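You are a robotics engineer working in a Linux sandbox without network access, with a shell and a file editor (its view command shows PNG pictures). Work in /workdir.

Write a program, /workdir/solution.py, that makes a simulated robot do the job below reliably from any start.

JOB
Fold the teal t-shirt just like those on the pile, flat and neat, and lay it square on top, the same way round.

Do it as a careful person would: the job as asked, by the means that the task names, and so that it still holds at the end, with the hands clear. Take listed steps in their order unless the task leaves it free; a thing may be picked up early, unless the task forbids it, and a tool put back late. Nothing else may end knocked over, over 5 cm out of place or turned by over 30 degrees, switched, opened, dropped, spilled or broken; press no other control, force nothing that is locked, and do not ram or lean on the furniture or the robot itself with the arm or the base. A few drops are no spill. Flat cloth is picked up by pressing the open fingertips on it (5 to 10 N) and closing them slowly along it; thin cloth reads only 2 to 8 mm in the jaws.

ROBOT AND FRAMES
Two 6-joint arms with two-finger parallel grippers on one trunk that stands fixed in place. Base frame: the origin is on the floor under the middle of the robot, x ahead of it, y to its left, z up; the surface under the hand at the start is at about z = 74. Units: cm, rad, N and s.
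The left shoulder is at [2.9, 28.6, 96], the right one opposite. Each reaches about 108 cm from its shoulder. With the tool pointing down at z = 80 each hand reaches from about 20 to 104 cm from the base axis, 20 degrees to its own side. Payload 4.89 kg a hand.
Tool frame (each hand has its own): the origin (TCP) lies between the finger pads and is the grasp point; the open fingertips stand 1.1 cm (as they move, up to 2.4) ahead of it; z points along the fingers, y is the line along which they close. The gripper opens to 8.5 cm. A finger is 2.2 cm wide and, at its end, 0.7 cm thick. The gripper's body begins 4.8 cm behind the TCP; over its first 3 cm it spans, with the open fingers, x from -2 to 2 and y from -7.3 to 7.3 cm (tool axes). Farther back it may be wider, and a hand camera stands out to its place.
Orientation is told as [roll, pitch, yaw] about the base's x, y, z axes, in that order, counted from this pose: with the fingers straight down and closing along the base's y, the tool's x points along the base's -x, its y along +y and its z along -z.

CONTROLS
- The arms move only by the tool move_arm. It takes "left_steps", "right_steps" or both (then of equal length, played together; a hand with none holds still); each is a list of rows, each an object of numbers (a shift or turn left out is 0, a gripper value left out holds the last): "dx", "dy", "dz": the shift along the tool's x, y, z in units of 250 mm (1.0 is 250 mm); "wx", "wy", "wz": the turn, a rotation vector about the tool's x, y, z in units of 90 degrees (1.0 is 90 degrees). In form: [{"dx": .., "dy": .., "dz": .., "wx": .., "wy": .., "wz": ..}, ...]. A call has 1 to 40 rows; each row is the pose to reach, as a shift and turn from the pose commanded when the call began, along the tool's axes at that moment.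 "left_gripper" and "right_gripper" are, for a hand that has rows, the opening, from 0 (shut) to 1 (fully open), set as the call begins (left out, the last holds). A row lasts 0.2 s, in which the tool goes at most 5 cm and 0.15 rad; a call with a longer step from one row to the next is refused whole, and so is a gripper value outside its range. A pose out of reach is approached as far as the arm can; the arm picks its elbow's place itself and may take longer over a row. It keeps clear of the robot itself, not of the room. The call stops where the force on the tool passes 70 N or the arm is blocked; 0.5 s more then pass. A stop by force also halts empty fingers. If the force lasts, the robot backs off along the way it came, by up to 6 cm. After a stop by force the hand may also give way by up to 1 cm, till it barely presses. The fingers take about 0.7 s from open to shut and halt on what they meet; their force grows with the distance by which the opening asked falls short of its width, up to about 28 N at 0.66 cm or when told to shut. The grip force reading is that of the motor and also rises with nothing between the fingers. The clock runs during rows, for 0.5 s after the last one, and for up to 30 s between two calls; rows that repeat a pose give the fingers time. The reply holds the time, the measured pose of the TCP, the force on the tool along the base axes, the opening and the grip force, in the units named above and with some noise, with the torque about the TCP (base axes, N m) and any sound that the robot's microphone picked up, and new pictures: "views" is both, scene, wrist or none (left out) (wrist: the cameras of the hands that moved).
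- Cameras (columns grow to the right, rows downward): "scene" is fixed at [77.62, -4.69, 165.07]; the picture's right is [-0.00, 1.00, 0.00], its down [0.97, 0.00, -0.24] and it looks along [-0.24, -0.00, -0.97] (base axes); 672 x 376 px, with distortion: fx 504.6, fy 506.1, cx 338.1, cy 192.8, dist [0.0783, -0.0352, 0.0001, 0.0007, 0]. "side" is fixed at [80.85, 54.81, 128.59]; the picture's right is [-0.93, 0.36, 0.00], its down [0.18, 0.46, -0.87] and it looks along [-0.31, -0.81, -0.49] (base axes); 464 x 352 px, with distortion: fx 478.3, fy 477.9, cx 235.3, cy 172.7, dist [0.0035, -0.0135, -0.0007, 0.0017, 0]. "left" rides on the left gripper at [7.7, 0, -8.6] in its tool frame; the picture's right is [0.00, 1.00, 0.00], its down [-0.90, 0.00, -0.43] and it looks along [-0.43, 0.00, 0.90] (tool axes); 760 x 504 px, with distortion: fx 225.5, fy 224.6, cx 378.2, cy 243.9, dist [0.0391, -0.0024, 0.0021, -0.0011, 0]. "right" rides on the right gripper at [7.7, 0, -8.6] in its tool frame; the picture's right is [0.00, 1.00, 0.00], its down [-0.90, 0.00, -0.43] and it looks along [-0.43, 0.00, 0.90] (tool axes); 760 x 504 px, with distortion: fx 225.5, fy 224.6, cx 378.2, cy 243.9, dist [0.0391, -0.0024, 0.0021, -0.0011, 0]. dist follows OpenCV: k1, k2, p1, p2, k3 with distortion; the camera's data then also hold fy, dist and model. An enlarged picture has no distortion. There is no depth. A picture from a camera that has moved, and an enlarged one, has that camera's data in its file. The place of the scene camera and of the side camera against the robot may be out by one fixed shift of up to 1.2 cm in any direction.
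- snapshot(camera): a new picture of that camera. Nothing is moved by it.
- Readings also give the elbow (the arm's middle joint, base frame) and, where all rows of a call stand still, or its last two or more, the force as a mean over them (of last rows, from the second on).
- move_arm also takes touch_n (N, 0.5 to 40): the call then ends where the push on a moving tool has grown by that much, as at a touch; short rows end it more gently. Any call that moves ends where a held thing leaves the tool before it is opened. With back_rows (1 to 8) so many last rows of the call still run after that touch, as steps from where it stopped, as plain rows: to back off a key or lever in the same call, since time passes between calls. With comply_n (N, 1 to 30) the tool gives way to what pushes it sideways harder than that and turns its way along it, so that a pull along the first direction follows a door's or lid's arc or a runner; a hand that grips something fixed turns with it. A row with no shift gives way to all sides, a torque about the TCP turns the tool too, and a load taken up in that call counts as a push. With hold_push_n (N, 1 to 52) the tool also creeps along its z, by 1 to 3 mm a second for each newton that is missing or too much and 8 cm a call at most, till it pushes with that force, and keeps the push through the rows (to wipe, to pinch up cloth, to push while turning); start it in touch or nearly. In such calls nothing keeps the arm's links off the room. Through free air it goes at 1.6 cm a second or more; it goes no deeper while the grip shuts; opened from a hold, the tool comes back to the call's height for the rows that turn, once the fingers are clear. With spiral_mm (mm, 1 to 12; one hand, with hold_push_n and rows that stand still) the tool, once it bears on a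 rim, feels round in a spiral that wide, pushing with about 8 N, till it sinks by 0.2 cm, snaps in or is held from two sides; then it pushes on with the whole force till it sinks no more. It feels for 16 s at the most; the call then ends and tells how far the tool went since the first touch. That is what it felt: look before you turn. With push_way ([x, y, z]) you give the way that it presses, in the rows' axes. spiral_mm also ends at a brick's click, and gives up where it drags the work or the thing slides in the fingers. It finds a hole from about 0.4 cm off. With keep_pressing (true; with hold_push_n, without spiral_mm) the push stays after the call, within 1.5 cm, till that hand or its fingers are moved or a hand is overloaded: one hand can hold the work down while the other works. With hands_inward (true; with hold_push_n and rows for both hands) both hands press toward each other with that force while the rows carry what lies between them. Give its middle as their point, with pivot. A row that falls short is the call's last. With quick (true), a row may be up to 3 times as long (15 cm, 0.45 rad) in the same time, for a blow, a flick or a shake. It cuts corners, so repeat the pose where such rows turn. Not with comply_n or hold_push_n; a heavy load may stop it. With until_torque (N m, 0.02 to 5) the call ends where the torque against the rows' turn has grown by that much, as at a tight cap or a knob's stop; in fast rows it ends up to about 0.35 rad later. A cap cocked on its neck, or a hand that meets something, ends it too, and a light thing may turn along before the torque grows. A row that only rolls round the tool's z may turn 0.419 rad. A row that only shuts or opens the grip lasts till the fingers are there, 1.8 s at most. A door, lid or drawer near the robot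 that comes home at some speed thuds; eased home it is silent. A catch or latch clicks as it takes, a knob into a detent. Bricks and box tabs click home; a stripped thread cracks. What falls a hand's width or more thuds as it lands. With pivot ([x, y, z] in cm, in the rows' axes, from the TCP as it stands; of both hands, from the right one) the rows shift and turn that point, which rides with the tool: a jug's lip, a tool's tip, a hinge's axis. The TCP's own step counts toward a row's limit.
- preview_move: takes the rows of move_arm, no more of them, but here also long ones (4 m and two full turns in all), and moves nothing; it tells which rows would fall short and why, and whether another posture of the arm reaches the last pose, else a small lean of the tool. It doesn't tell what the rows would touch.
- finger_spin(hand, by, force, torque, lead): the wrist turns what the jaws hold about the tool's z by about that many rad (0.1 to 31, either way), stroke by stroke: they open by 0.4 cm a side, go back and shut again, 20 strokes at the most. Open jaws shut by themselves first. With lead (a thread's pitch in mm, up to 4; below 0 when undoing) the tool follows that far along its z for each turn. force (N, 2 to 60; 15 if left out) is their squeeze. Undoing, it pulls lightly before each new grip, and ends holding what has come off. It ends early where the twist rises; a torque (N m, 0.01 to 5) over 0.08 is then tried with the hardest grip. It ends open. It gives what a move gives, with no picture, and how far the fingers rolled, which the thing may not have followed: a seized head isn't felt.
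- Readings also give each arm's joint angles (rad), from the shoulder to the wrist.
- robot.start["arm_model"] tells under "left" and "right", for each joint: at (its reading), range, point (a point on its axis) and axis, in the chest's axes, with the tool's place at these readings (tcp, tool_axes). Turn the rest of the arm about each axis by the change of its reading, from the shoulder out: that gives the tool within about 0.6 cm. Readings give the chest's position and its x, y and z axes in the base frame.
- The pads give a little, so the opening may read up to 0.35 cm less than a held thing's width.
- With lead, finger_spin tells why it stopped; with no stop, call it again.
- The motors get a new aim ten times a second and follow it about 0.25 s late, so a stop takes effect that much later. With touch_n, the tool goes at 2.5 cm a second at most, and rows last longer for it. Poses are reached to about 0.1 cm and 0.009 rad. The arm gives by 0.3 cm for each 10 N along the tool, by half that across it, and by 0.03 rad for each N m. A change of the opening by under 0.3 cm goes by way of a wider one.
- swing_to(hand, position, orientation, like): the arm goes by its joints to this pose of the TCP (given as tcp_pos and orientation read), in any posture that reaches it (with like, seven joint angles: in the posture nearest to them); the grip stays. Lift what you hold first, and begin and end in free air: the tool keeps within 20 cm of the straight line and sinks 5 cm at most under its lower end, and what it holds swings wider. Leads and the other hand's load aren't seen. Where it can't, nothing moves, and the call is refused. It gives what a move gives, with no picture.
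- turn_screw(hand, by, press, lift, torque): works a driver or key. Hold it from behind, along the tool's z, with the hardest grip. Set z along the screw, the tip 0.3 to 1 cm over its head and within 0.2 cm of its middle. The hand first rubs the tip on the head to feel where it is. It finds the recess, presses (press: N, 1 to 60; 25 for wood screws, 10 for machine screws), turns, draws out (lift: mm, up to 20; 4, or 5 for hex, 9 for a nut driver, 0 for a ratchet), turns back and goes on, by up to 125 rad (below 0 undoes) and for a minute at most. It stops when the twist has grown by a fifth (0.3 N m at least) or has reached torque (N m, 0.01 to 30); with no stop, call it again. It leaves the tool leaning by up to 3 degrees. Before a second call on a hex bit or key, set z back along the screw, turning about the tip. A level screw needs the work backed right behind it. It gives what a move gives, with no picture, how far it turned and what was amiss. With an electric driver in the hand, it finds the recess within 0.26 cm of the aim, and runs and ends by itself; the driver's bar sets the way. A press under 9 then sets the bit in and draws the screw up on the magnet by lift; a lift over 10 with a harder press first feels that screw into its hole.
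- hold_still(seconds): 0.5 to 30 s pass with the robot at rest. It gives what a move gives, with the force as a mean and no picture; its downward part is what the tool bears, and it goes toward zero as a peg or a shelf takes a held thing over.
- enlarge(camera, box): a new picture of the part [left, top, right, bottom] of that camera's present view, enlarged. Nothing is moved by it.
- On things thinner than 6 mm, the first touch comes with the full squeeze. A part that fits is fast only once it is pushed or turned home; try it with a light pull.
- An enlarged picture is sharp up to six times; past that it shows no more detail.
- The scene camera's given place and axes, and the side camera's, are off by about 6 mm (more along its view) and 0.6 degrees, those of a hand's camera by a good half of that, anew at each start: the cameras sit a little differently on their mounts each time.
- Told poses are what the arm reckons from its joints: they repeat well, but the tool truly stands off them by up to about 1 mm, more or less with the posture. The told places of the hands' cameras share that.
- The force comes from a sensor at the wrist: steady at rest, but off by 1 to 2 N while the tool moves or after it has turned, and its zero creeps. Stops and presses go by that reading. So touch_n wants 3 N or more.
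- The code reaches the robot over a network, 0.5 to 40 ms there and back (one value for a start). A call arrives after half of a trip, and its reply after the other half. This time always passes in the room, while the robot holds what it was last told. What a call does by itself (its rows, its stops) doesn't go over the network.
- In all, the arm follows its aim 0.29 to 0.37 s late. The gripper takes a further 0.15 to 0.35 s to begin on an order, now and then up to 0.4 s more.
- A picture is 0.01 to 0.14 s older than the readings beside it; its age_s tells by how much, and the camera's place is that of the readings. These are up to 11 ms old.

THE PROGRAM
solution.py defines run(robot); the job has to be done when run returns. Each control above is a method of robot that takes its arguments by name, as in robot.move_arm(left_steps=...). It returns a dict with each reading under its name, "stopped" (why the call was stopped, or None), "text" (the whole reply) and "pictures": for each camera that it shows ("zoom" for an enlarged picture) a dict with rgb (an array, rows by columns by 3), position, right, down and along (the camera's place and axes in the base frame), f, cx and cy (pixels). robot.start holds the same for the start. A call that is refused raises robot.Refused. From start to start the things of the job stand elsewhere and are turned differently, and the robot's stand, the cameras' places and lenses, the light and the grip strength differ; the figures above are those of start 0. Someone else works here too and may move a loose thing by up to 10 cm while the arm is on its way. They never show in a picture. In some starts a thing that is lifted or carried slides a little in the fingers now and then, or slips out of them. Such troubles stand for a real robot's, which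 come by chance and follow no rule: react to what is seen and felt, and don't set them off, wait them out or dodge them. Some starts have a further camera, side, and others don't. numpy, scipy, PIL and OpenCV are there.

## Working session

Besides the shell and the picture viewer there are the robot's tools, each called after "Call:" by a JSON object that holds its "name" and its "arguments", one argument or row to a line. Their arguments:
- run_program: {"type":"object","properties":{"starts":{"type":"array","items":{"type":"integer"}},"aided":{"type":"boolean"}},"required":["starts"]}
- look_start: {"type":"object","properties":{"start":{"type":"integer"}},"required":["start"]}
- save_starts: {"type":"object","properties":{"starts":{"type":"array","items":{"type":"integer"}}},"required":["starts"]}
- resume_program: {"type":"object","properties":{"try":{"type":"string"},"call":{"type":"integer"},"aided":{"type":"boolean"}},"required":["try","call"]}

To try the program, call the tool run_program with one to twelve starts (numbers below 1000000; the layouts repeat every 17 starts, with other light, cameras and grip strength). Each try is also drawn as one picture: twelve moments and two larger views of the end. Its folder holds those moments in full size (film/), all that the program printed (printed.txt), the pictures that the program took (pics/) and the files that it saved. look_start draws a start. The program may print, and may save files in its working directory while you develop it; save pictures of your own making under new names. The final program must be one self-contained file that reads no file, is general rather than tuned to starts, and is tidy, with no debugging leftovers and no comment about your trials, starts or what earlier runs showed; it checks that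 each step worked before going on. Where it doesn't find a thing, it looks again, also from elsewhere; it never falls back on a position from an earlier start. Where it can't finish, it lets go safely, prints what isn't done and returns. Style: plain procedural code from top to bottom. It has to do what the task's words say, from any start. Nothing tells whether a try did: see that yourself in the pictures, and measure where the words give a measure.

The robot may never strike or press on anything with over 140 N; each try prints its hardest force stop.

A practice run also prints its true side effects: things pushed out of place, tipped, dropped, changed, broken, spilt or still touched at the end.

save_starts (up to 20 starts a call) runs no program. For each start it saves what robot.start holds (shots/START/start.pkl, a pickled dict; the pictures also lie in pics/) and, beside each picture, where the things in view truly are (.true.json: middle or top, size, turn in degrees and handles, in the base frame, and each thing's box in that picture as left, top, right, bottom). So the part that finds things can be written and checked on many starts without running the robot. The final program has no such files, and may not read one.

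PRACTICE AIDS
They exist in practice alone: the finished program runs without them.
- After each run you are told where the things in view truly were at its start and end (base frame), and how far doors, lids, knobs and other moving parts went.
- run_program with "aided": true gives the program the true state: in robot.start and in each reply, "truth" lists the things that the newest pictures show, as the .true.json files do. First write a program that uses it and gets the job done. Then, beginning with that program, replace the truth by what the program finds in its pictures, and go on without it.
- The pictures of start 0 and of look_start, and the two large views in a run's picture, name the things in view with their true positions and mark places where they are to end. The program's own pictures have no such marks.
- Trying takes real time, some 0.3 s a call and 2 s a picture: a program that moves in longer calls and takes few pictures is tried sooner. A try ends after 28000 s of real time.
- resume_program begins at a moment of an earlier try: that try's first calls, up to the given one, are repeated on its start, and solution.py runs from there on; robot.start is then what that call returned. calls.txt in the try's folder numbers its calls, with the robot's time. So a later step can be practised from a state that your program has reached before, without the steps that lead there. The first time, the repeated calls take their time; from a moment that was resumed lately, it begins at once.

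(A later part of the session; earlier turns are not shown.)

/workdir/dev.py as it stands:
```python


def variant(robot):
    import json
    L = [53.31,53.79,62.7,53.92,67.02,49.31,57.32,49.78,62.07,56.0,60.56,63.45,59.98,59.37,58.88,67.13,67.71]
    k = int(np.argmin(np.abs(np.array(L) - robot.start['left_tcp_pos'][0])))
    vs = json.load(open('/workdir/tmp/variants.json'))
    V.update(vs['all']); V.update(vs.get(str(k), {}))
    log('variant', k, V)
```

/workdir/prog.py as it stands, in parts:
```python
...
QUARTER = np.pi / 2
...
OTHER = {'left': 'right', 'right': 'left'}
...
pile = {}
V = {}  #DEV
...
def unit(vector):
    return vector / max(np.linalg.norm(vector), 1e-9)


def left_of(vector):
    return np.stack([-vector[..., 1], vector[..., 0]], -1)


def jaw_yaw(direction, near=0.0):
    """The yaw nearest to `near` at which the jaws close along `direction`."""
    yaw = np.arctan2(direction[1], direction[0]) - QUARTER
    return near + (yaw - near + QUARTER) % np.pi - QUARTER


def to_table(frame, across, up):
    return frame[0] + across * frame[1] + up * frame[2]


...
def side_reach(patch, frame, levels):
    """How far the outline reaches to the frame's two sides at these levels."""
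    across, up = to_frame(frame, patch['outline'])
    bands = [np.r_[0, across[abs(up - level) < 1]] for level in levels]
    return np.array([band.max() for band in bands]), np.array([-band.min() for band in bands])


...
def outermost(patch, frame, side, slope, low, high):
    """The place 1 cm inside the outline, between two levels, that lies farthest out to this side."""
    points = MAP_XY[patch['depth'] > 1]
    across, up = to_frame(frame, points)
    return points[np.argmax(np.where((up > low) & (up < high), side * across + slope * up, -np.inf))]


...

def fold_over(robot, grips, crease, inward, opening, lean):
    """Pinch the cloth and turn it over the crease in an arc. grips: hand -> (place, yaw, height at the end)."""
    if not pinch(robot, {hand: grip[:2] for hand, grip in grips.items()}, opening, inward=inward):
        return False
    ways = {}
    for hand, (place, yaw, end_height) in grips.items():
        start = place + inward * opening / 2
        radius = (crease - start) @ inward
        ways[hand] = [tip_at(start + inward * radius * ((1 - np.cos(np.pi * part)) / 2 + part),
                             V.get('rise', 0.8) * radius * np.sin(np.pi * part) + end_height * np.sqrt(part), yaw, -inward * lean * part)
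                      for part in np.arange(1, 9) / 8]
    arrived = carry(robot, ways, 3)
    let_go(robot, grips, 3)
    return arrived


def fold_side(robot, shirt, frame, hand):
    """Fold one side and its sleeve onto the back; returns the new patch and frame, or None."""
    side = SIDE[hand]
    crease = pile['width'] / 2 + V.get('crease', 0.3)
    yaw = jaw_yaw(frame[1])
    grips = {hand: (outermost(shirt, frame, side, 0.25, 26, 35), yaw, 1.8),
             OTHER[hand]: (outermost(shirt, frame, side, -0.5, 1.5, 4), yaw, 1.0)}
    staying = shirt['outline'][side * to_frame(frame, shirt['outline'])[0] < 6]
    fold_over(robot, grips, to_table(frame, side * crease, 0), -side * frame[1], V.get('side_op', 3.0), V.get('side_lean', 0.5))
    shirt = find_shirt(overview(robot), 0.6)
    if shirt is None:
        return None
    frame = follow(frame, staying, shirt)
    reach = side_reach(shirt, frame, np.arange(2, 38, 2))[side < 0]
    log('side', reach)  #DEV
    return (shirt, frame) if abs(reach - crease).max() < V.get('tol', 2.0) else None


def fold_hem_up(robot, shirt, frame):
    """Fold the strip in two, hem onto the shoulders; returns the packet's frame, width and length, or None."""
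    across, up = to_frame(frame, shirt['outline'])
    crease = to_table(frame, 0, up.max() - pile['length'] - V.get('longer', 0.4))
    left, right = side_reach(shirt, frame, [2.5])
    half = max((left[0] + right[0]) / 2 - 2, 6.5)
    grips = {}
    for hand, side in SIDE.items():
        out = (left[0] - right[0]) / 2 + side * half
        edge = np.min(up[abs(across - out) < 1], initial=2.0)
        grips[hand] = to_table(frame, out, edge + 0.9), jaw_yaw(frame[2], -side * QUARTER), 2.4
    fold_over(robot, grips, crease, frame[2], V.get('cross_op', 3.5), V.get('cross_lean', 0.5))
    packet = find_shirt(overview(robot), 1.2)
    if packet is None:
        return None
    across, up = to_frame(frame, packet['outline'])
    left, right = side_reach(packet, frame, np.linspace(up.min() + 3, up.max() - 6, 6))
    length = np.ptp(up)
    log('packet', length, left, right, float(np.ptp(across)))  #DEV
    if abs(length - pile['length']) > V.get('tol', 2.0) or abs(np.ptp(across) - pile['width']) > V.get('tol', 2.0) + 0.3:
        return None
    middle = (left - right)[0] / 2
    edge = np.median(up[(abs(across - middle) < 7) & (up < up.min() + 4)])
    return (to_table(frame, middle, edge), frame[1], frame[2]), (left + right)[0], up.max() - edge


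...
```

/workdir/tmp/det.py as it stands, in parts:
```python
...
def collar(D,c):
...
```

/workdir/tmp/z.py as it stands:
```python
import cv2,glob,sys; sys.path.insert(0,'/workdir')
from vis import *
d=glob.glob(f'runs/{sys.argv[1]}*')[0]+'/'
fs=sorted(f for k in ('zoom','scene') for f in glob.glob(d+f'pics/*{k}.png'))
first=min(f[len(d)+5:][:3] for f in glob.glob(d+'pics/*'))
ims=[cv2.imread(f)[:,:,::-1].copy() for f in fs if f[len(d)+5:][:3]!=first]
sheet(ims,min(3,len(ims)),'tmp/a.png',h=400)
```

```bash
cd /workdir && cat runs/019_start5/log.txt | cut -c1-330; python3 tmp/z.py 019
```

```text
variant 0 {'exp': 'exp7', 'tol': 6, 'pulls': 0, 'film': 1}
t=76.3  ('l', [51.99, 14.96, 116.39], [-0.5, 0.1, -0.4], 3.51, 0.1) ('r', [52.02, -14.96, 116.43], [0.1, -0.2, 0.1], 3.51, 0.0)
LOOK 76.3 [[[50.9, -0.8, 74.5], [[71.7, 15.1, 74.9], [72.1, -13.2, 74.6], [46.2, -20.5, 74.4], [40.3, 21.8, 74.4]], [32.3, -2.9, 74.2], 76.2, [[39.3, 21.2, 74.4], [38.5, -19.4, 75.5], [72.4, -14.7, 75.1], [71.9, 15.9, 74.4]]]] []
hem 0.35 [72.75, -0.25] [-1.0, -0.0] 1333.62
flat 41.49 15.1 1.0 [16.11, 16.33, 16.3, 16.5] [15.24, 15.07, 15.1, 14.88] [21.22, 18.79] 1333.62 0.0
PINCH ('left', [41.0, 21.0], 0.06) ('right', [70.2, 14.8], 0.06)
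t=81.3  ('l', [41.12, 20.7, 76.5], [-1.3, -0.3, 11.3], 3.08, 0.9) ('r', [70.06, 14.89, 76.52], [-0.2, 0.1, 5.7], 3.05, 0.1)
t=83.2  ('l', [41.12, 19.23, 76.68], [-1.2, 0.2, 1.8], 0.35, 4.9) ('r', [70.22, 13.47, 76.55], [-0.8, 1.6, 8.1], 0.24, 22.8)
t=87.1  ('l', [42.58, -5.84, 77.99], [1.2, -1.3, 0.0], 0.35, 4.1) ('r', [70.69, 3.98, 77.19], [0.4, 0.7, 0.8], 0.24, 22.7)
t=88.6  ('l', [42.58, -5.84, 77.99], [1.3, -1.5, 0.3], 3.05, 0.0) ('r', [70.7, 3.99, 77.24], [0.1, 1.6, 2.6], 3.0, 0.0)
t=91.7  ('l', [51.99, 14.98, 116.42], [-0.8, -0.1, -0.7], 3.51, 0.0) ('r', [51.98, -14.97, 116.46], [0.4, -0.4, 0.7], 3.51, 0.2)
LOOK 91.7 [[[51.1, -3.6, 74.6], [[72.6, 3.0, 74.9], [72.1, -13.2, 74.6], [46.2, -20.5, 74.4], [41.7, -5.6, 75.5]], [32.2, -3.0, 74.2], 77.4, [[32.0, 6.1, 75.4], [39.2, -20.1, 74.8], [72.4, -14.7, 75.1], [72.8, 9.0, 75.3]]]] []
follow [-0.01, 0.01, 0.05] 0.14
side [9.42, 9.54, 9.9, 10.02, 10.05, 10.0, 10.12, 10.23, 10.32, 10.21, 10.27, 10.18, 10.07, 9.92, 9.95, 9.91, 9.93, 9.61]
PINCH ('right', [42.0, -20.5], 0.06) ('left', [71.8, -14.0], 0.06)
t=95.7  ('r', [41.94, -20.51, 76.53], [-1.3, -0.4, 6.6], 3.05, 0.5) ('l', [71.83, -14.23, 76.65], [-1.0, 0.3, 4.5], 3.05, 0.1)
t=97.5  ('r', [41.9, -19.07, 76.6], [-1.4, -1.9, 8.7], 0.24, 22.7) ('l', [71.72, -12.83, 76.68], [0.1, -1.4, 5.4], 0.24, 22.5)
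t=100.2  ('r', [40.86, -3.01, 78.0], [0.2, -1.3, 0.8], 0.24, 22.8) ('l', [71.39, -6.19, 77.28], [-1.4, 1.4, 0.0], 0.24, 23.2)
t=101.7  ('r', [40.86, -3.02, 77.99], [0.3, -1.3, 0.5], 3.05, 0.1) ('l', [71.4, -6.21, 77.3], [-1.3, 1.5, 0.6], 3.0, 0.1)
t=104.8  ('l', [51.99, 15.04, 116.41], [-0.3, 0.0, -0.5], 3.51, 0.1) ('r', [51.99, -14.99, 116.5], [-0.1, 0.0, 0.1], 3.56, 0.0)
LOOK 104.8 [[[51.0, -1.9, 74.8], [[72.6, 3.1, 74.9], [72.8, -8.1, 74.9], [45.2, -4.4, 77.2], [41.7, -5.7, 75.1]], [32.0, -2.8, 74.2], 77.3, [[32.0, 6.1, 75.4], [33.2, -11.3, 74.7], [73.4, -10.7, 75.1], [72.8, 9.0, 75.3]]]] []
follow [-0.0, 0.12, -0.01] 0.1
side [10.75, 10.88, 11.04, 10.97, 10.99, 10.99, 10.88, 10.76, 10.4, 10.28, 10.17, 10.24, 10.19, 10.26, 10.17, 9.85, 9.91, 9.87]
PINCH ('left', [72.9, 7.2], -1.51) ('right', [72.6, -8.9], 1.63)
t=109.1  ('l', [73.02, 7.0, 76.68], [3.5, 4.1, 5.1], 3.56, 1.1) ('r', [72.61, -8.8, 76.65], [-2.7, 2.2, 8.7], 3.59, 1.6)
t=110.9  ('l', [71.34, 6.89, 76.8], [4.3, 4.2, 7.3], 0.27, 22.9) ('r', [70.97, -8.87, 76.77], [0.4, 3.5, 10.4], 0.32, 22.7)
t=116.2  ('l', [34.04, 4.71, 78.55], [4.3, 2.5, -0.5], 0.24, 22.3) ('r', [35.88, -11.13, 78.67], [-1.4, 1.6, 0.0], 0.32, 23.1)
t=117.7  ('l', [34.04, 4.71, 78.55], [3.8, 2.9, -0.5], 3.05, 0.1) ('r', [35.96, -11.08, 78.66], [-1.0, 1.5, -0.3], 3.0, 0.1)
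t=121.7  ('l', [52.02, 14.98, 116.37], [0.5, -0.1, 0.2], 3.56, 0.0) ('r', [51.95, -14.98, 116.46], [0.1, -0.8, 0.5], 3.48, 0.0)
LOOK 121.7 [[[43.5, -2.3, 75.2], [[34.0, 1.0, 74.8], [35.0, -10.3, 75.9], [45.0, -4.4, 76.4], [41.5, -5.8, 75.0]], [31.5, -3.2, 74.2], 77.6, [[31.2, 5.5, 74.7], [33.2, -11.4, 74.5], [53.8, -11.6, 76.1], [52.0, 9.0, 75.0]]]] []
packet 23.24 [10.4, 10.25, 10.03, 9.94, 9.84, 9.88] [10.67, 10.69, 10.58, 10.69, 10.93, 11.21] 21.61
t=124.5  ('l', [71.17, 51.65, 107.26], [-0.3, 0.4, -0.4], 3.56, 0.2)
LOOK 124.5 [[[43.5, -2.3, 75.2], [[34.0, 1.0, 74.8], [35.0, -10.3, 75.9], [45.0, -4.4, 76.4], [41.5, -5.8, 75.0]], [31.5, -3.2, 74.2], 77.6, [[31.2, 5.5, 74.7], [33.2, -11.4, 74.5], [53.8, -11.6, 76.1], [52.0, 9.0, 75.0]]]] [([68.2, 44.6, 77.1], -87.0), ([69.3, 45.2, 75.0], -89.0)]
t=126.0  ('l', [71.16, 37.57, 107.29], [-0.4, -0.4, -0.6], 3.56, 0.0)
LOOK 126.0 [[[43.5, -2.3, 75.2], [[34.0, 1.0, 74.8], [35.0, -10.3, 75.9], [45.0, -4.4, 76.4], [41.5, -5.8, 75.0]], [31.5, -3.2, 74.2], 77.6, [[31.2, 5.5, 74.7], [33.2, -11.4, 74.5], [53.8, -11.6, 76.1], [52.0, 9.0, 75.0]]]] [([68.2, 44.6, 77.1], -87.0), ([69.3, 45.2, 75.0], -89.0)]
PILE [68.05, 45.17] -86.98 18.67 22.36 4.05 [-0.16, -4.67]
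t=130.1  ('l', [61.54, 14.54, 98.44], [-4.6, -5.2, 0.8], 3.56, 0.1) ('r', [61.42, -17.27, 98.45], [-0.9, 1.1, 0.5], 3.48, 0.1)
t=132.0  ('l', [55.52, 10.04, 86.81], [-3.5, -6.0, -0.4], 4.43, 0.1) ('r', [56.69, -12.63, 86.82], [-1.2, 2.3, 0.6], 4.4, 0.1)
t=134.5  ('l', [50.33, 6.02, 77.79], [-4.3, -5.7, 0.1], 4.43, 0.2) ('r', [51.06, -9.32, 77.79], [-1.0, 2.0, 1.0], 4.4, 0.0)
t=137.8  ('l', [51.23, 6.62, 76.77], [-4.8, -7.9, 3.1], 0.81, 18.3) ('r', [51.98, -9.85, 76.85], [-2.0, 4.6, 4.7], 0.81, 21.6)
t=141.3  ('l', [38.94, 6.84, 104.1], [-4.5, -5.7, -0.5], 0.76, 17.0) ('r', [39.92, -11.32, 104.07], [-2.4, 7.1, -0.8], 0.73, 21.2)
t=146.1  ('l', [76.15, 54.74, 100.56], [-4.4, -2.0, 0.9], 0.73, 16.1) ('r', [76.94, 36.63, 100.78], [-2.7, 6.2, -2.1], 0.73, 20.6)
t=149.7  ('l', [57.15, 53.56, 80.76], [-4.1, -2.3, 3.0], 0.76, 17.2) ('r', [57.83, 35.49, 80.9], [-1.1, 5.9, -0.2], 0.73, 20.7)
t=151.2  ('l', [57.14, 53.6, 80.61], [-4.3, -0.4, 0.5], 2.48, 0.1) ('r', [57.81, 35.47, 80.88], [-2.5, 3.2, 0.5], 2.48, 0.0)
t=153.2  ('l', [52.79, 55.37, 89.7], [-4.9, -1.7, 0.2], 2.48, 0.0) ('r', [53.81, 33.22, 90.01], [-2.5, 3.2, -0.9], 2.51, 0.0)
t=157.2  ('r', [45.07, -35.96, 104.47], [-0.6, 0.4, 0.6], 3.51, 0.2)
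t=160.3  ('l', [71.02, 45.13, 110.26], [-0.5, -0.1, -1.5], 3.48, 0.0)
LOOK 160.3 [[[65.8, 45.0, 79.2], [[73.5, 52.4, 78.4], [72.4, 37.3, 79.3], [66.1, 41.4, 78.7], [71.0, 43.7, 79.2]], [78.7, 46.4, 78.3], 82.0, [[55.9, 53.9, 78.6], [56.5, 34.0, 79.3], [78.2, 37.5, 78.8], [76.7, 56.1, 77.1]]]] [([68.2, 44.6, 77.1], -87.0), ([69.3, 45.2, 75.0], -89.0)]
END 21.83 24.54 [0.24, -0.88] [1.86, -3.39]
```

View /workdir/tmp/a.png

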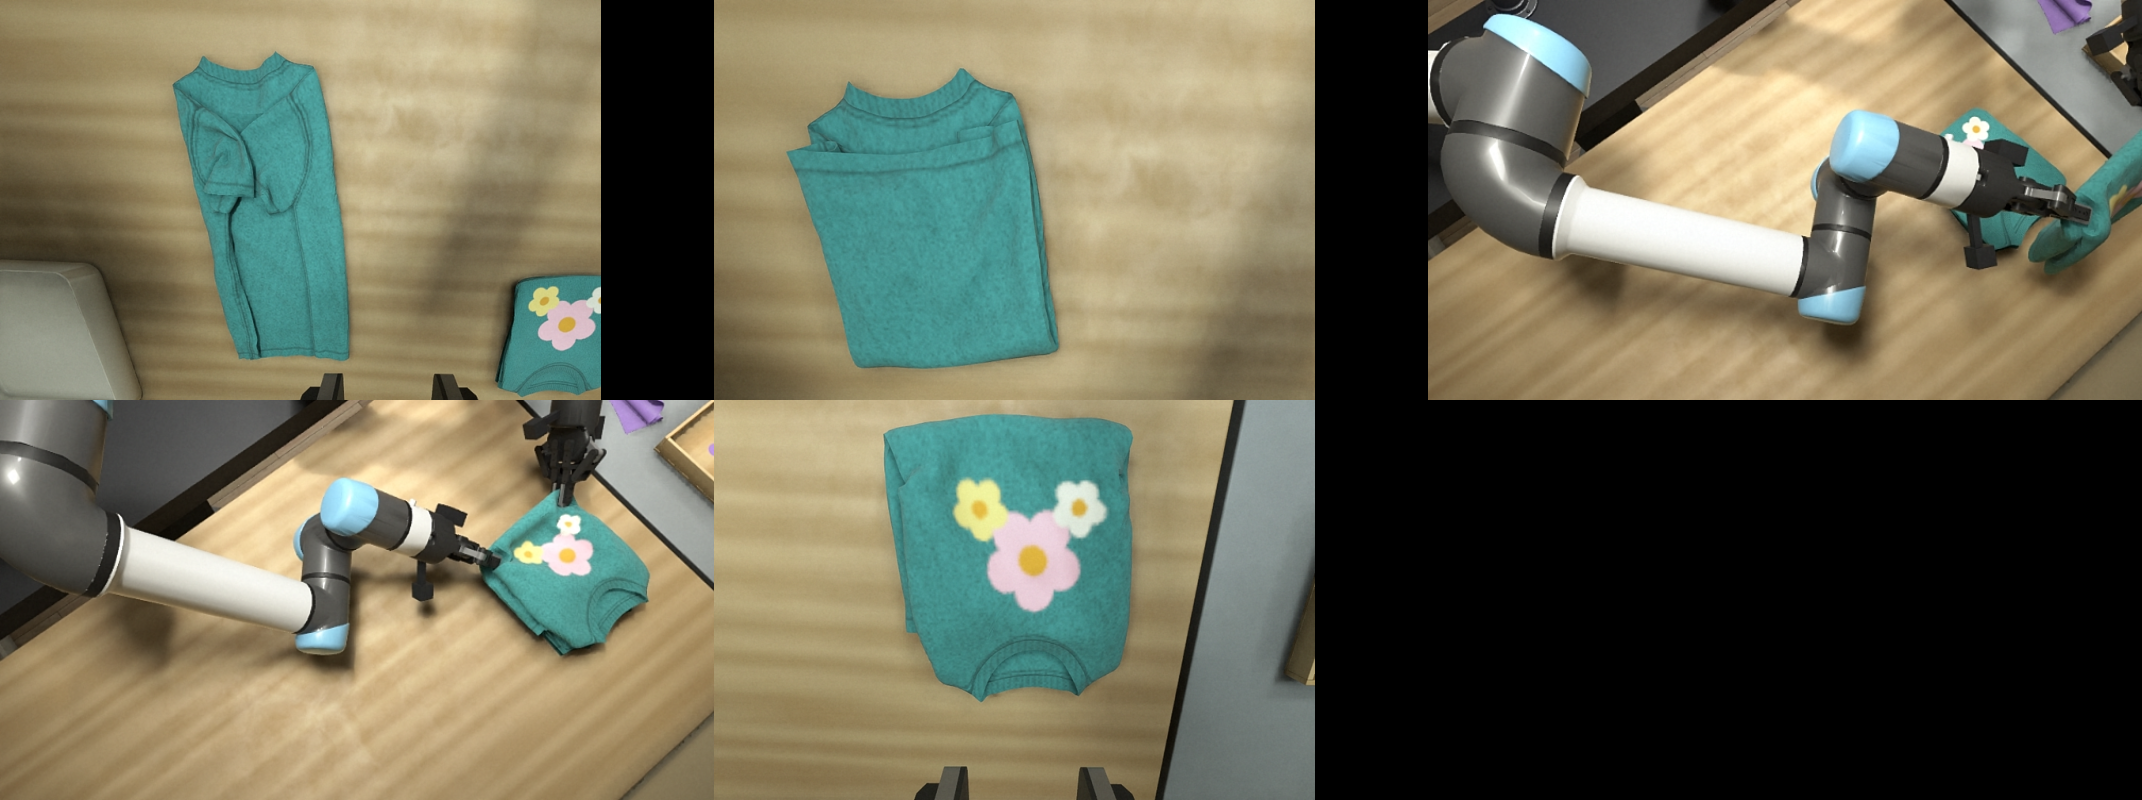

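View /workdir/runs/019_start5/film.png

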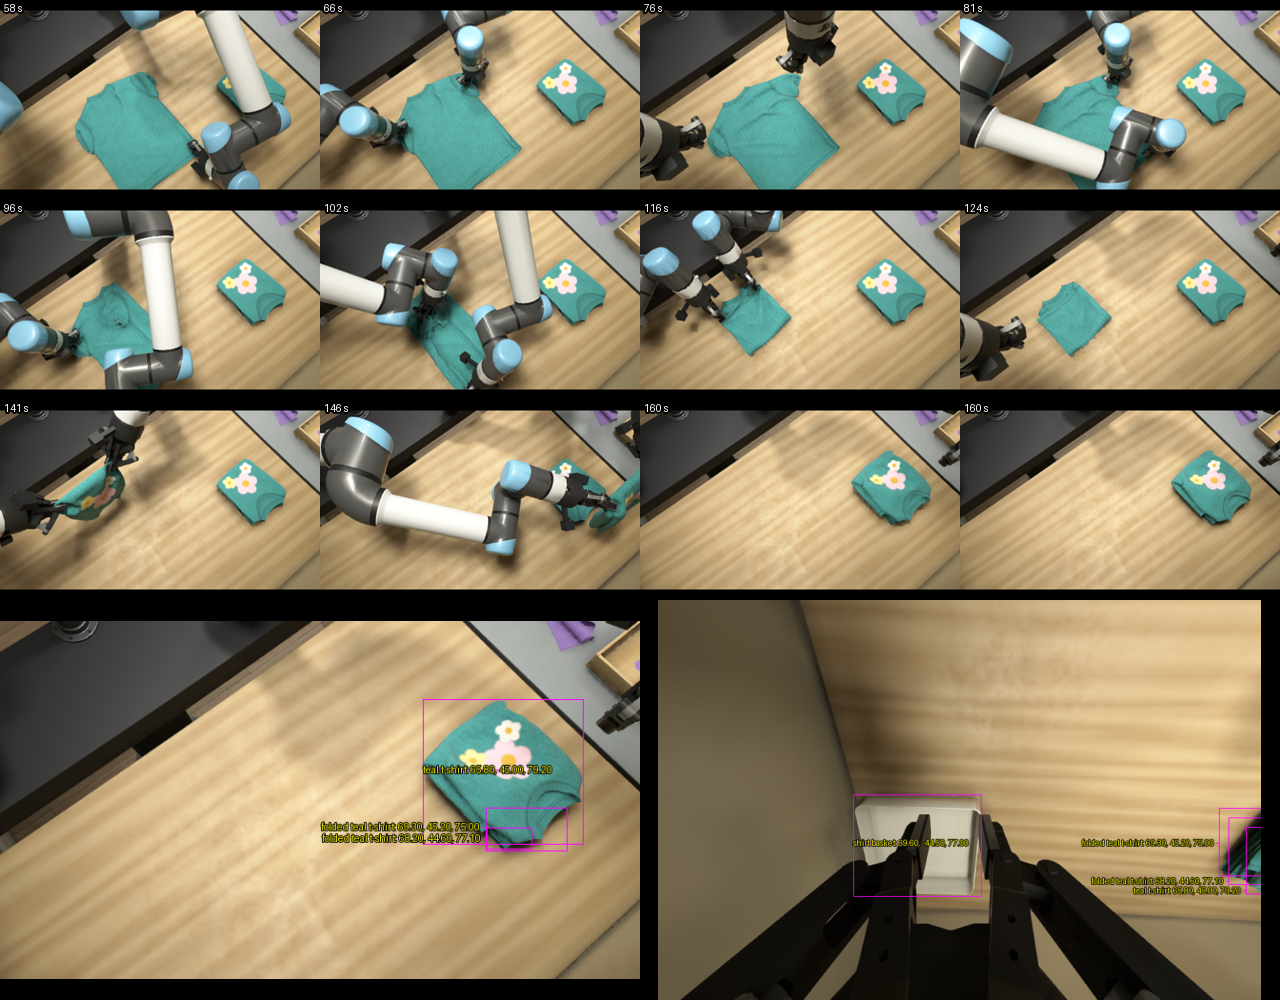

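```bash
cd /workdir && ls runs/019_start5/film runs/019_start5/pics; cat fake2.py | head -60; cat story.py last.py
```

```text
runs/019_start5/film:
00_58s.png
01_66s.png
02_76s.png
03_81s.png
04_96s.png
05_102s.png
06_116s.png
07_124s.png
08_141s.png
09_146s.png
10_160s.png
11_160s.png

runs/019_start5/pics:
042_left.json
042_left.png
042_right.json
042_right.png
043_left.json
043_left.png
043_right.json
043_right.png
051_left.json
051_left.png
051_right.json
051_right.png
058_left.json
058_left.png
058_right.json
058_right.png
059_zoom.json
059_zoom.png
066_left.json
066_left.png
066_right.json
066_right.png
067_zoom.json
067_zoom.png
068_left.json
068_left.png
070_left.json
070_left.png
079_scene.json
079_scene.png
081_scene.json
081_scene.png
085_left.json
085_left.png
087_zoom.json
087_zoom.png
"""Dry run with drawn pictures: scripted cloth outlines, reach model, no physics."""
import pickle, json, sys, os, numpy as np, cv2, kin
from scipy.spatial.transform import Rotation as Rot
PILES={0:(74.4,35.5,-89),1:(80,44.5,-68),2:(61.9,40,-78),3:(72.1,29.9,-121),4:(76.2,45.7,-98),5:(68.2,44.6,-87),6:(63.2,35.1,-81),7:(66.6,40.9,-114),8:(71.3,43.9,-70),9:(77.8,37.1,-110),10:(62.8,37.4,-61),11:(63.7,39.5,-67),12:(70.5,28.4,-73),13:(60.9,33.8,-105),14:(57.2,50.2,-90),15:(57.3,48.7,-100),16:(71.9,44.5,-67)}
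half=[(0,1.1),(3,0.8),(5.2,0),(6.3,1.4),(10,3.2),(13.7,4.7),(17,6.2),(19.5,12),(18,20),(15.8,19),(15.8,42),(0,42)]
def flat(l=99,r=99,n=99,y0=0):
    P=np.array(half+[(-a,d) for a,d in half[::-1]]); return np.c_[29.5+np.minimum(P[:,1],n),y0+np.clip(P[:,0],-r,l)]
def stages(y0):
  return [[(84.7,-12.3),(84.7,-7.3),(80.5,-7),(82.5,-3),(82,3),(74,5),(68,4),(63.5,-2),(67,-5),(63,-9),(68,-10),(73,-16),(80.5,-12.5)],
  [(38,25),(41,25),(54,-20),(50,-17),(44,-21),(36,-20),(31,-5)],
  [(33,22),(33,-21),(51,-8),(50,-11),(60,-10),(58,12),(48,19)],
  [(33,23),(33,-22),(39,-18),(56,-21),(62,9),(40,14)],
  flat(y0=y0),flat(y0=y0),flat(y0=y0),flat(9.4,y0=y0),flat(9.4,9.4,y0=y0),flat(9.4,9.4,22.9,y0=y0),[]]
class Refused(Exception): pass
class Fake:
    Refused=Refused
    def __init__(s,n,y0=0):
        s.start=pickle.load(open(f'/workdir/shots/{n}/start.pkl','rb')); s.st=dict(s.start); s.k=n
        s.q={h:np.array(s.start[h+'_joint angles'])[kin.J] for h in ('left','right')}; s.n=0; s.stage=0; s.polys=stages(y0)
    def picture(s,h):
        p=dict(s.start['pictures'][h]); p0=np.array(s.st[h+'_tcp_pos']); R=Rot.from_euler('xyz',s.st[h+'_orientation']).as_matrix()@kin.DOWN
        p.update(position=p0+R@[7.7,0,-8.6],right=R@[0,1,0],down=R@[-0.9028,0,-0.43],along=R@[-0.43,0,0.9028])
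        import vis
        im=np.zeros((504,760,3),np.uint8); im[:]=(200,160,110)
        def draw(P,z,c):
            P=np.array(P,float); P=np.vstack([np.linspace(a,b,8) for a,b in zip(P,np.roll(P,-1,0))])
            uv=vis.project(dict(p,dist=np.array(p['dist'])),np.c_[P,P[:,0]*0+z]); uv=uv[np.isfinite(uv).all(1)]
            if len(uv): cv2.fillPoly(im,[(uv*16).astype(np.int32)],c,cv2.LINE_AA,4)
        x,y,a=PILES[s.k]; a=np.radians(a+90); u=np.array([np.cos(a),np.sin(a)]); e=np.array([-u[1],u[0]]); T=lambda a,d: np.array([x,y])+a*e+(11.45-d)*u
        for z in (75,76,77,78.2): draw([T(*q) for q in [(0,1.1),(5.2,0),(9.4,3),(9.4,22.9),(-9.4,22.9),(-9.4,3),(-5.2,0)]],z,(50,150,145))
        for a,d,r in ((0,15.2,4.3),(4.6,19,2.2),(-4.6,19,2.4)): draw([T(a+r*np.cos(t),d+r*np.sin(t)) for t in np.arange(12)*np.pi/6],78.2,(240,210,220))
        P=s.polys[min(s.stage,len(s.polys)-1)]
        if len(P): draw(P,74.3 if s.stage<9 else 75.2,(50,150,145))
        p['rgb']=im; return p
    def move_arm(s,**a):
        n=0; s.n+=1; closed=False
        for h in ('left','right'):
            rows=a.get(h+'_steps')
            if not rows: continue
            assert len(rows)<=40
            p0=np.array(s.st[h+'_tcp_pos']); R0=Rot.from_euler('xyz',s.st[h+'_orientation']).as_matrix()@kin.DOWN
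            pp,RR=p0,R0; worst=0
            if a.get('touch_n') and abs(rows[-1]['dz'])<0.01: rows=rows[:1]; s.stop=True
            for r in rows:
                p=p0+R0@np.array([r['dx'],r['dy'],r['dz']])*25; R=R0@Rot.from_rotvec(np.array([r['wx'],r['wy'],r['wz']])*np.pi/2).as_matrix()
                assert np.linalg.norm(p-pp)<5.01 and Rot.from_matrix(RR.T@R).magnitude()<0.151
                pp,RR=p,R; s.q[h],e=kin.ik(h,p,R,s.q[h]); worst=max(worst,e)
            if worst>0.2: print('call',s.n,'stage',s.stage,h,'short by %.1f'%worst,p.round(),s.q[h].round(2))
            s.st[h+'_tcp_pos']=list(p.round(2).tolist()); s.st[h+'_orientation']=list(Rot.from_matrix(R@kin.DOWN).as_euler('xyz')); n=len(rows)
            s.st[h+'_contact_force']=[0,0,7]
            if h+'_gripper' in a:
                g=a[h+'_gripper']; closed|=g==0 and s.st[h+'_opening']>1
                s.st[h+'_opening']=max(0.3,g*8.5); s.st[h+'_finger_force']=20*(g==0)
        s.stage+=closed
        s.st['clock']+=n*0.2+0.5+1.0*closed; s.st['stopped']='touch' if a.get('touch_n') else None; s.st['text']=''
        s.st['pictures']={h:s.picture(h) for h in ('left','right') if a.get(h+'_steps')} if a.get('views') else {}
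        return dict(s.st)
    def enlarge(s,**a): return dict(s.st)
    def snapshot(s,camera): return dict(s.st,pictures={camera:s.picture(camera)} if camera in ('left','right') else {})
if __name__=='__main__':
import sys,glob,os
from vis import *
def merged(d,n,kw):
    fs=[f'{d}/pics/{n}_{h}.png' for h in ('left','right')]
    ps=[load(f) for f in fs if os.path.exists(f)]
    ps=[p for p in ps if p['position'][2]>105 and abs(p['position'][1])<20] or ps
    ims=[top(p,**kw) for p in ps]
    if len(ims)==1: return ims[0]
    a,b=ims; da=a.astype(int).sum(2)<170
    a=a.copy(); a[da]=b[da]; return a
def looks(d):
    out=[]
    for n in sorted({os.path.basename(f)[:3] for f in glob.glob(d+'/pics/*_left.png')+glob.glob(d+'/pics/*_right.png')})[1:]:
        for h in ('left','right'):
            f=f'{d}/pics/{n}_{h}.png'
            if os.path.exists(f):
                p=load(f)
                if p['position'][2]>108 and abs(abs(p['position'][1])-15)<1.5 and p['position'][0]>33 and abs(p['right'][1])>0.99: out.append(n); break
    return out
if __name__=='__main__':
    run=sys.argv[1]; rows=[]; sc=float(sys.argv[3]) if len(sys.argv)>3 else 4
    sl=eval('slice('+sys.argv[4]+')') if len(sys.argv)>4 else slice(None)
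    for s in sys.argv[2].split(','):
        d=f'runs/{run}_start{s}'; ims=[]
        for n in looks(d)[sl]:
            im=grid(merged(d,n,dict(x0=18,x1=80,y0=-31,y1=31,s=sc)),80,31,sc); cv2.putText(im,f'{s}:{n}',(20,30),0,0.6,(0,0,0),2); ims.append(im)
        rows.append(ims)
    m=max(map(len,rows)); k=max(1,int(1900/(62*sc))//m)
    sheet([r[i] if i<len(r) else rows[0][0]*0 for r in rows for i in range(m)],m*k,'tmp/a.png')
import cv2,glob,sys,numpy as np
from vis import *
ims=[]
for r in sys.argv[1].split(','):
    d=glob.glob(f'runs/{r}*')[0]+'/'
    fs=sorted(f for k in (sys.argv[2].split(',') if len(sys.argv)>2 else ('zoom','scene')) for f in glob.glob(d+f'pics/*{k}.png') if '/000_' not in f)
    for f in fs:
        im=cv2.imread(f)[:,:,::-1].copy(); cv2.putText(im,f[5:].replace('pics/',''),(10,30),0,0.8,(255,0,0),2); ims.append(im)
sheet(ims,min(len(ims),3 if len(ims)<7 else 4),'tmp/a.png',h=340 if len(ims)<7 else 260)
```

```bash
cd /workdir && sed -n 322,345p prog.py
```

```text
    """How far the outline reaches to the frame's two sides at these levels."""
    across, up = to_frame(frame, patch['outline'])
    bands = [np.r_[0, across[abs(up - level) < 1]] for level in levels]
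    return np.array([band.max() for band in bands]), np.array([-band.min() for band in bands])


def as_flat(patch, hem):
    """The frame, at the middle of the hem, of a shirt that lies spread out with its collar nearest."""
    across, up = to_frame(hem, patch['outline'])
    length = up.max()
    collar = across[up > length - 1.5]
    axis = unit(to_table(hem, (collar.max() + collar.min()) / 2, length) - hem[0])
    frame = hem[0], -left_of(axis), axis
    left, right = side_reach(patch, frame, (5, 9, 13, 17))
    shoulders = side_reach(patch, frame, [length - 6.5])
    log('flat', length, float(np.ptp(collar)), float(axis @ hem[2]), left, right, np.array(shoulders)[:, 0], patch['area'], area_of(patch['holes']))  #DEV
    square = axis @ hem[2] > 0.99 and axis[0] < -0.9 and abs(left - right).max() < 3.5
    whole = 39.5 < length < 45 and 8 < np.ptp(collar) < 20 and (left + right).min() > 29 and np.min(shoulders) > 9.5
    return frame if square and whole else None


def tip_grip(patch, tip, inset=1.5):
    """A place just inside this tip of the outline, and the direction from the tip into the cloth."""
    near = MAP_XY[(patch['depth'] > 0) & (np.linalg.norm(MAP_XY - tip, axis=-1) < 4)]
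```

```bash
cd /workdir && python3 - <<'E'
s=open('prog.py').read()
s=s.replace("""    axis = unit(to_table(hem, (collar.max() + collar.min()) / 2, length) - hem[0])
    frame = hem[0], -left_of(axis), axis
""","""    origin = to_table(hem, np.mean(np.subtract(*side_reach(patch, hem, (3, 6, 9)))) / 2, 0)
    axis = unit(to_table(hem, (collar.max() + collar.min()) / 2, length) - origin)
    frame = origin, -left_of(axis), axis
""")
s=s.replace('''def fold_over(robot, grips, crease, inward, opening, lean):
    """Pinch the cloth and turn it over the crease in an arc. grips: hand -> (place, yaw, height at the end)."""''',
'''def fold_over(robot, grips, inward, opening, lean):
    """Pinch the cloth and turn it over in an arc. grips: hand -> (place, yaw, point on the crease, last height)."""''')
s=s.replace("for hand, (place, yaw, end_height) in grips.items():","for hand, (place, yaw, crease, end_height) in grips.items():")
s=s.replace("""    crease = pile['width'] / 2 + V.get('crease', 0.3)
    yaw = jaw_yaw(frame[1])
    grips = {hand: (outermost(shirt, frame, side, 0.25, 26, 35), yaw, 1.8),
             OTHER[hand]: (outermost(shirt, frame, side, -0.5, 1.5, 4), yaw, 1.0)}
""","""    crease = pile['width'] / 2 + V.get('crease', -0.2)
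    yaw = jaw_yaw(frame[1])
    grips = {hand: (outermost(shirt, frame, side, 0.25, 26, 35), yaw, to_table(frame, side * crease, 0), 1.8),
             OTHER[hand]: (outermost(shirt, frame, side, -0.5, 1.5, 4), yaw, to_table(frame, side * (crease - V.get('taper', 0.5)), 0), 1.0)}
""")
s=s.replace("fold_over(robot, grips, to_table(frame, side * crease, 0), -side * frame[1],","fold_over(robot, grips, -side * frame[1],")
s=s.replace("jaw_yaw(frame[2], -side * QUARTER), 2.4\n    fold_over(robot, grips, crease, frame[2],","jaw_yaw(frame[2], -side * QUARTER), crease, 2.4\n    fold_over(robot, grips, frame[2],")
open('prog.py','w').write(s)
import json
v={"all":{"tol":6,"limit":135,"film":0}}
for k in (0,4,7,13): v[str(k)]={"back":1}
for k in (1,3,8,10): v[str(k)]={"away":1}
for k in (2,9,14,16): v[str(k)]={}
json.dump(v,open('tmp/variants.json','w'))
E
cat prog.py dev.py exp.py > solution.py; python3 fake2.py 0,2,4,16 2>&1 | tail -20
```

```text
done 166.60000000000005
0 72 calls
done 161.1000000000001
2 71 calls
call 72 stage 10 right short by 2.8 [ 84.  36. 101.] [ 0.7   1.53  0.03  2.82  1.75 -1.29]
call 73 stage 10 right short by 2.7 [65. 39. 81.] [ 0.85  1.31  0.79  3.05  1.75 -0.94]
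done 185.1000000000001
4 81 calls
call 71 stage 10 right short by 4.5 [ 83.  40. 101.] [ 0.61  1.52  0.03  2.79  1.19 -1.49]
call 72 stage 10 right short by 4.5 [66. 33. 81.] [ 0.65  1.19  1.07  3.15  1.16 -1.38]
done 180.00000000000014
16 80 calls
```

Call:
{"name": "run_program", "arguments": {
  "starts": [0,4,7,13,1,3,8,10,2,9,14,16],
  "aided": true
}}

```text
start 0: the program ran to its end; ended at 199 s after 75 calls; force stops 0; side effects: none; picture: runs/020_start0/film.png
truly, at the start (base frame, cm): teal t-shirt middle [74.3, -4.2, 76.2], its own corners (two of the hem, then the upper outer ends) [[79.4, -3.5, 74.5], [77.6, -4.4, 74.2], [70.5, 1.5, 74.1], [82.7, -12.0, 74.1]], the middle of its top edge [69.5, -8.6, 74.2], 23% lying open; shirt basket middle [75.5, -49.2, 77.0], turned -93.0 degrees; folded teal t-shirt middle [74.4, 35.5, 77.1], turned -89.0 degrees; folded teal t-shirt middle [75.4, 35.9, 75.0], turned -91.0 degrees
truly, at the end (base frame, cm): teal t-shirt middle [73.7, 36.3, 79.3], its own corners (two of the hem, then the upper outer ends) [[80.0, 42.5, 78.7], [78.5, 30.5, 79.0], [79.1, 35.6, 78.9], [80.1, 33.0, 79.1]], the middle of its top edge [86.5, 39.8, 76.6], 32% lying open; folded teal t-shirt middle [74.2, 35.6, 77.1], turned -89.0 degrees; folded teal t-shirt middle [75.2, 36.0, 75.0], turned -91.0 degrees; shirt basket middle [75.5, -49.2, 77.0], turned -93.0 degrees
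done 198.9

start 4: the program ran to its end; ended at 129 s after 44 calls; force stops 0; side effects: none; picture: runs/020_start4/film.png
truly, at the start (base frame, cm): teal t-shirt middle [74.3, 5.8, 76.2], its own corners (two of the hem, then the upper outer ends) [[79.4, 6.5, 74.5], [77.6, 5.6, 74.2], [70.5, 11.5, 74.1], [82.7, -2.0, 74.1]], the middle of its top edge [69.5, 1.4, 74.2], 23% lying open; folded teal t-shirt middle [76.2, 45.7, 77.1], turned -98.0 degrees; folded teal t-shirt middle [77.2, 45.3, 75.0], turned -100.0 degrees
truly, at the end (base frame, cm): teal t-shirt middle [48.9, -3.2, 74.7], its own corners (two of the hem, then the upper outer ends) [[69.6, 13.1, 74.2], [69.5, -18.1, 74.2], [40.6, -22.0, 74.1], [37.0, 15.8, 76.8]], the middle of its top edge [32.8, -2.4, 74.2], 84% lying open
sleeves 129.3

start 7: the program ran to its end; ended at 132 s after 53 calls; force stops 0; side effects: none; picture: runs/020_start7/film.png
truly, at the start (base frame, cm): teal t-shirt middle [74.3, 5.8, 76.2], its own corners (two of the hem, then the upper outer ends) [[79.4, 6.5, 74.5], [77.6, 5.6, 74.2], [70.5, 11.5, 74.1], [82.7, -2.0, 74.1]], the middle of its top edge [69.5, 1.4, 74.2], 23% lying open; folded teal t-shirt middle [66.6, 40.9, 77.1], turned -114.0 degrees; folded teal t-shirt middle [67.5, 41.3, 75.0], turned -117.0 degrees; shirt basket middle [74.9, -41.3, 77.0], turned -82.0 degrees
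truly, at the end (base frame, cm): teal t-shirt middle [47.1, 2.9, 74.5], its own corners (two of the hem, then the upper outer ends) [[66.8, 19.9, 74.4], [67.7, -10.1, 74.3], [38.1, -22.6, 75.1], [38.4, 26.1, 74.8]], the middle of its top edge [30.3, 1.8, 74.2], 87% lying open
sleeves 132.2

start 13: the program ran to its end; ended at 139 s after 46 calls; force stops 0; side effects: tee is still touched; picture: runs/020_start13/film.png
truly, at the start (base frame, cm): teal t-shirt middle [69.3, 5.8, 76.2], its own corners (two of the hem, then the upper outer ends) [[74.4, 6.5, 74.5], [72.6, 5.6, 74.2], [65.5, 11.5, 74.1], [77.7, -2.0, 74.1]], the middle of its top edge [64.5, 1.4, 74.2], 23% lying open; folded teal t-shirt middle [60.9, 33.8, 77.1], turned -105.0 degrees; folded teal t-shirt middle [61.8, 33.8, 75.0], turned -107.0 degrees
truly, at the end (base frame, cm): teal t-shirt middle [50.4, -0.5, 74.5], its own corners (two of the hem, then the upper outer ends) [[71.7, 16.2, 74.9], [71.3, -15.9, 74.2], [39.2, -18.9, 74.1], [40.3, 18.6, 74.1]], the middle of its top edge [31.4, -1.2, 74.2], 92% lying open; folded teal t-shirt middle [60.9, 33.8, 77.1], turned -105.0 degrees; folded teal t-shirt middle [61.8, 33.8, 75.0], turned -107.0 degrees; shirt basket middle [78.9, -39.3, 77.0], turned -81.0 degrees
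not flat

start 1: the program ran to its end; ended at 94 s after 35 calls; force stops 0; side effects: none; picture: runs/020_start1/film.png
truly, at the start (base frame, cm): teal t-shirt middle [69.3, 5.8, 76.2], its own corners (two of the hem, then the upper outer ends) [[74.4, 6.5, 74.5], [72.6, 5.6, 74.2], [65.5, 11.5, 74.1], [77.7, -2.0, 74.1]], the middle of its top edge [64.5, 1.4, 74.2], 23% lying open; shirt basket middle [72.2, -39.6, 77.0], turned -80.0 degrees; folded teal t-shirt middle [80.0, 44.5, 77.1], turned -68.0 degrees; folded teal t-shirt middle [80.8, 45.3, 75.0], turned -71.0 degrees
truly, at the end (base frame, cm): teal t-shirt middle [51.4, -1.6, 74.8], its own corners (two of the hem, then the upper outer ends) [[73.4, 2.7, 76.0], [71.5, -14.8, 74.7], [51.0, -9.3, 75.6], [43.9, -2.4, 76.9]], the middle of its top edge [31.3, -0.9, 74.5], 56% lying open
side 94.1

start 3: the program ran to its end; ended at 164 s after 65 calls; force stops 0; side effects: none; picture: runs/020_start3/film.png
truly, at the start (base frame, cm): teal t-shirt middle [69.3, -4.2, 76.2], its own corners (two of the hem, then the upper outer ends) [[74.4, -3.5, 74.5], [72.6, -4.4, 74.2], [65.5, 1.5, 74.1], [77.7, -12.0, 74.1]], the middle of its top edge [64.5, -8.6, 74.2], 23% lying open; shirt basket middle [77.4, -48.0, 77.0], turned -110.0 degrees; folded teal t-shirt middle [72.1, 29.9, 77.1], turned -121.0 degrees; folded teal t-shirt middle [73.0, 30.2, 75.0], turned -124.0 degrees
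truly, at the end (base frame, cm): teal t-shirt middle [70.8, 31.1, 79.2], its own corners (two of the hem, then the upper outer ends) [[79.6, 32.1, 78.7], [74.6, 23.3, 78.8], [76.8, 30.7, 78.7], [74.8, 25.6, 79.5]], the middle of its top edge [82.3, 25.3, 78.3], 32% lying open; folded teal t-shirt middle [72.0, 29.9, 77.1], turned -121.0 degrees; folded teal t-shirt middle [72.9, 30.2, 75.0], turned -124.0 degrees
done 163.7

start 8: the program ran to its end; ended at 106 s after 41 calls; force stops 0; side effects: none; picture: runs/020_start8/film.png
truly, at the start (base frame, cm): teal t-shirt middle [69.3, 5.8, 76.2], its own corners (two of the hem, then the upper outer ends) [[74.4, 6.5, 74.5], [72.6, 5.6, 74.2], [65.5, 11.5, 74.1], [77.7, -2.0, 74.1]], the middle of its top edge [64.5, 1.4, 74.2], 23% lying open; folded teal t-shirt middle [71.3, 43.9, 77.1], turned -70.0 degrees; folded teal t-shirt middle [72.1, 44.8, 75.0], turned -72.0 degrees; shirt basket middle [72.5, -43.5, 77.0], turned -90.0 degrees
truly, at the end (base frame, cm): teal t-shirt middle [48.6, -3.6, 74.5], its own corners (two of the hem, then the upper outer ends) [[67.5, 14.6, 74.2], [70.3, -17.5, 74.2], [39.9, -22.0, 74.1], [42.2, 17.9, 74.1]], the middle of its top edge [31.4, -3.7, 74.2], 87% lying open
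sleeves 105.9

start 10: the program ran to its end; ended at 137 s after 46 calls; force stops 0; side effects: tee is still touched; picture: runs/020_start10/film.png
truly, at the start (base frame, cm): teal t-shirt middle [69.3, 5.8, 76.2], its own corners (two of the hem, then the upper outer ends) [[74.4, 6.5, 74.5], [72.6, 5.6, 74.2], [65.5, 11.5, 74.1], [77.7, -2.0, 74.1]], the middle of its top edge [64.5, 1.4, 74.2], 23% lying open; folded teal t-shirt middle [62.8, 37.4, 77.1], turned -61.0 degrees; folded teal t-shirt middle [63.4, 37.8, 75.0], turned -64.0 degrees; shirt basket middle [71.9, -41.5, 77.0], turned -106.0 degrees
truly, at the end (base frame, cm): teal t-shirt middle [50.5, -1.8, 74.7], its own corners (two of the hem, then the upper outer ends) [[71.0, 12.8, 74.4], [71.8, -14.9, 75.3], [42.0, -19.3, 74.1], [41.5, 19.0, 74.5]], the middle of its top edge [32.7, -3.1, 75.0], 84% lying open; shirt basket middle [71.9, -41.5, 77.0], turned -106.0 degrees
not flat

start 2: the program ran to its end; ended at 150 s after 53 calls; force stops 0; side effects: none; picture: runs/020_start2/film.png
truly, at the start (base frame, cm): teal t-shirt middle [69.3, 0.8, 76.2], its own corners (two of the hem, then the upper outer ends) [[74.4, 1.5, 74.5], [72.6, 0.6, 74.2], [65.5, 6.5, 74.1], [77.7, -7.0, 74.1]], the middle of its top edge [64.5, -3.6, 74.2], 23% lying open; folded teal t-shirt middle [61.9, 40.0, 77.1], turned -78.0 degrees; folded teal t-shirt middle [63.0, 41.2, 75.0], turned -81.0 degrees; shirt basket middle [74.1, -41.8, 77.0], turned -86.0 degrees
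truly, at the end (base frame, cm): teal t-shirt middle [37.5, -2.3, 75.0], its own corners (two of the hem, then the upper outer ends) [[53.2, 4.0, 74.2], [34.0, 26.2, 75.6], [46.7, -3.5, 75.4], [35.6, -26.2, 74.6]], the middle of its top edge [38.3, -16.2, 74.2], 41% lying open; folded teal t-shirt middle [61.9, 40.0, 77.1], turned -78.0 degrees; folded teal t-shirt middle [63.0, 41.2, 75.0], turned -81.0 degrees; shirt basket middle [74.1, -41.8, 77.0], turned -86.0 degrees
not flat

start 9: the program ran to its end; ended at 107 s after 42 calls; force stops 0; side effects: none; picture: runs/020_start9/film.png
truly, at the start (base frame, cm): teal t-shirt middle [69.3, 5.8, 76.2], its own corners (two of the hem, then the upper outer ends) [[74.4, 6.5, 74.5], [72.6, 5.6, 74.2], [65.5, 11.5, 74.1], [77.7, -2.0, 74.1]], the middle of its top edge [64.5, 1.4, 74.2], 23% lying open; folded teal t-shirt middle [77.8, 37.1, 77.1], turned -110.0 degrees; shirt basket middle [72.6, -37.9, 77.0], turned -70.0 degrees; folded teal t-shirt middle [78.7, 37.4, 75.0], turned -113.0 degrees
truly, at the end (base frame, cm): teal t-shirt middle [48.1, -1.2, 74.6], its own corners (two of the hem, then the upper outer ends) [[69.5, 14.3, 74.2], [68.3, -17.2, 75.0], [38.3, -20.9, 74.1], [41.9, 21.8, 75.2]], the middle of its top edge [31.2, -0.2, 74.2], 87% lying open
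sleeves 107.0

start 14: the program ran to its end; ended at 191 s after 72 calls; force stops 0; side effects: none; picture: runs/020_start14/film.png
truly, at the start (base frame, cm): teal t-shirt middle [69.3, 5.8, 76.2], its own corners (two of the hem, then the upper outer ends) [[74.4, 6.5, 74.5], [72.6, 5.6, 74.2], [65.5, 11.5, 74.1], [77.7, -2.0, 74.1]], the middle of its top edge [64.5, 1.4, 74.2], 23% lying open; folded teal t-shirt middle [57.2, 50.2, 77.1], turned -90.0 degrees; shirt basket middle [78.7, -45.0, 77.0], turned -90.0 degrees; folded teal t-shirt middle [58.2, 50.5, 75.0], turned -93.0 degrees
truly, at the end (base frame, cm): teal t-shirt middle [54.1, 49.8, 79.3], its own corners (two of the hem, then the upper outer ends) [[63.5, 56.3, 78.6], [62.5, 45.5, 79.1], [56.4, 52.3, 78.9], [58.5, 46.7, 79.5]], the middle of its top edge [65.9, 48.9, 78.3], 30% lying open; folded teal t-shirt middle [56.3, 49.5, 77.1], turned -92.0 degrees; folded teal t-shirt middle [57.3, 49.6, 75.0], turned -94.0 degrees
done 191.4

start 16: the program ran to its end; ended at 187 s after 75 calls; force stops 0; side effects: none; picture: runs/020_start16/film.png
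truly, at the start (base frame, cm): teal t-shirt middle [69.3, 5.8, 76.2], its own corners (two of the hem, then the upper outer ends) [[74.4, 6.5, 74.5], [72.6, 5.6, 74.2], [65.5, 11.5, 74.1], [77.7, -2.0, 74.1]], the middle of its top edge [64.5, 1.4, 74.2], 23% lying open; folded teal t-shirt middle [71.9, 44.5, 77.1], turned -67.0 degrees; folded teal t-shirt middle [72.6, 45.2, 75.0], turned -69.0 degrees; shirt basket middle [72.7, -38.3, 77.0], turned -72.0 degrees
truly, at the end (base frame, cm): teal t-shirt middle [71.3, 45.2, 79.3], its own corners (two of the hem, then the upper outer ends) [[76.5, 53.6, 78.7], [80.2, 45.2, 78.6], [74.8, 48.1, 78.6], [76.7, 43.8, 79.5]], the middle of its top edge [81.1, 50.2, 76.6], 29% lying open; folded teal t-shirt middle [70.4, 44.6, 77.1], turned -65.0 degrees; folded teal t-shirt middle [71.9, 44.9, 75.0], turned -69.0 degrees; shirt basket middle [72.7, -38.3, 77.0], turned -72.0 degrees
done 187.1
```

```bash
cd /workdir; python3 story.py 020 0,4,7,13 3.2; cp tmp/a.png tmp/a1.png; python3 story.py 020 1,3,8,10 3.2; cp tmp/a.png tmp/a2.png; python3 story.py 020 2,9,14,16 3.2; cp tmp/a.png tmp/a3.png; for s in 0 4 7 13 1 3 8 10 2 9 14 16; do echo "== $s"; grep -E "^(PINCH|hem|flat|sleeves|side|packet|END|tail|end|PILE)|left the tool" runs/020_start$s/log.txt | cut -c1-170; done > tmp/sum.txt; wc tmp/sum.txt
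```

```text
  273  2267 15635 tmp/sum.txt
```

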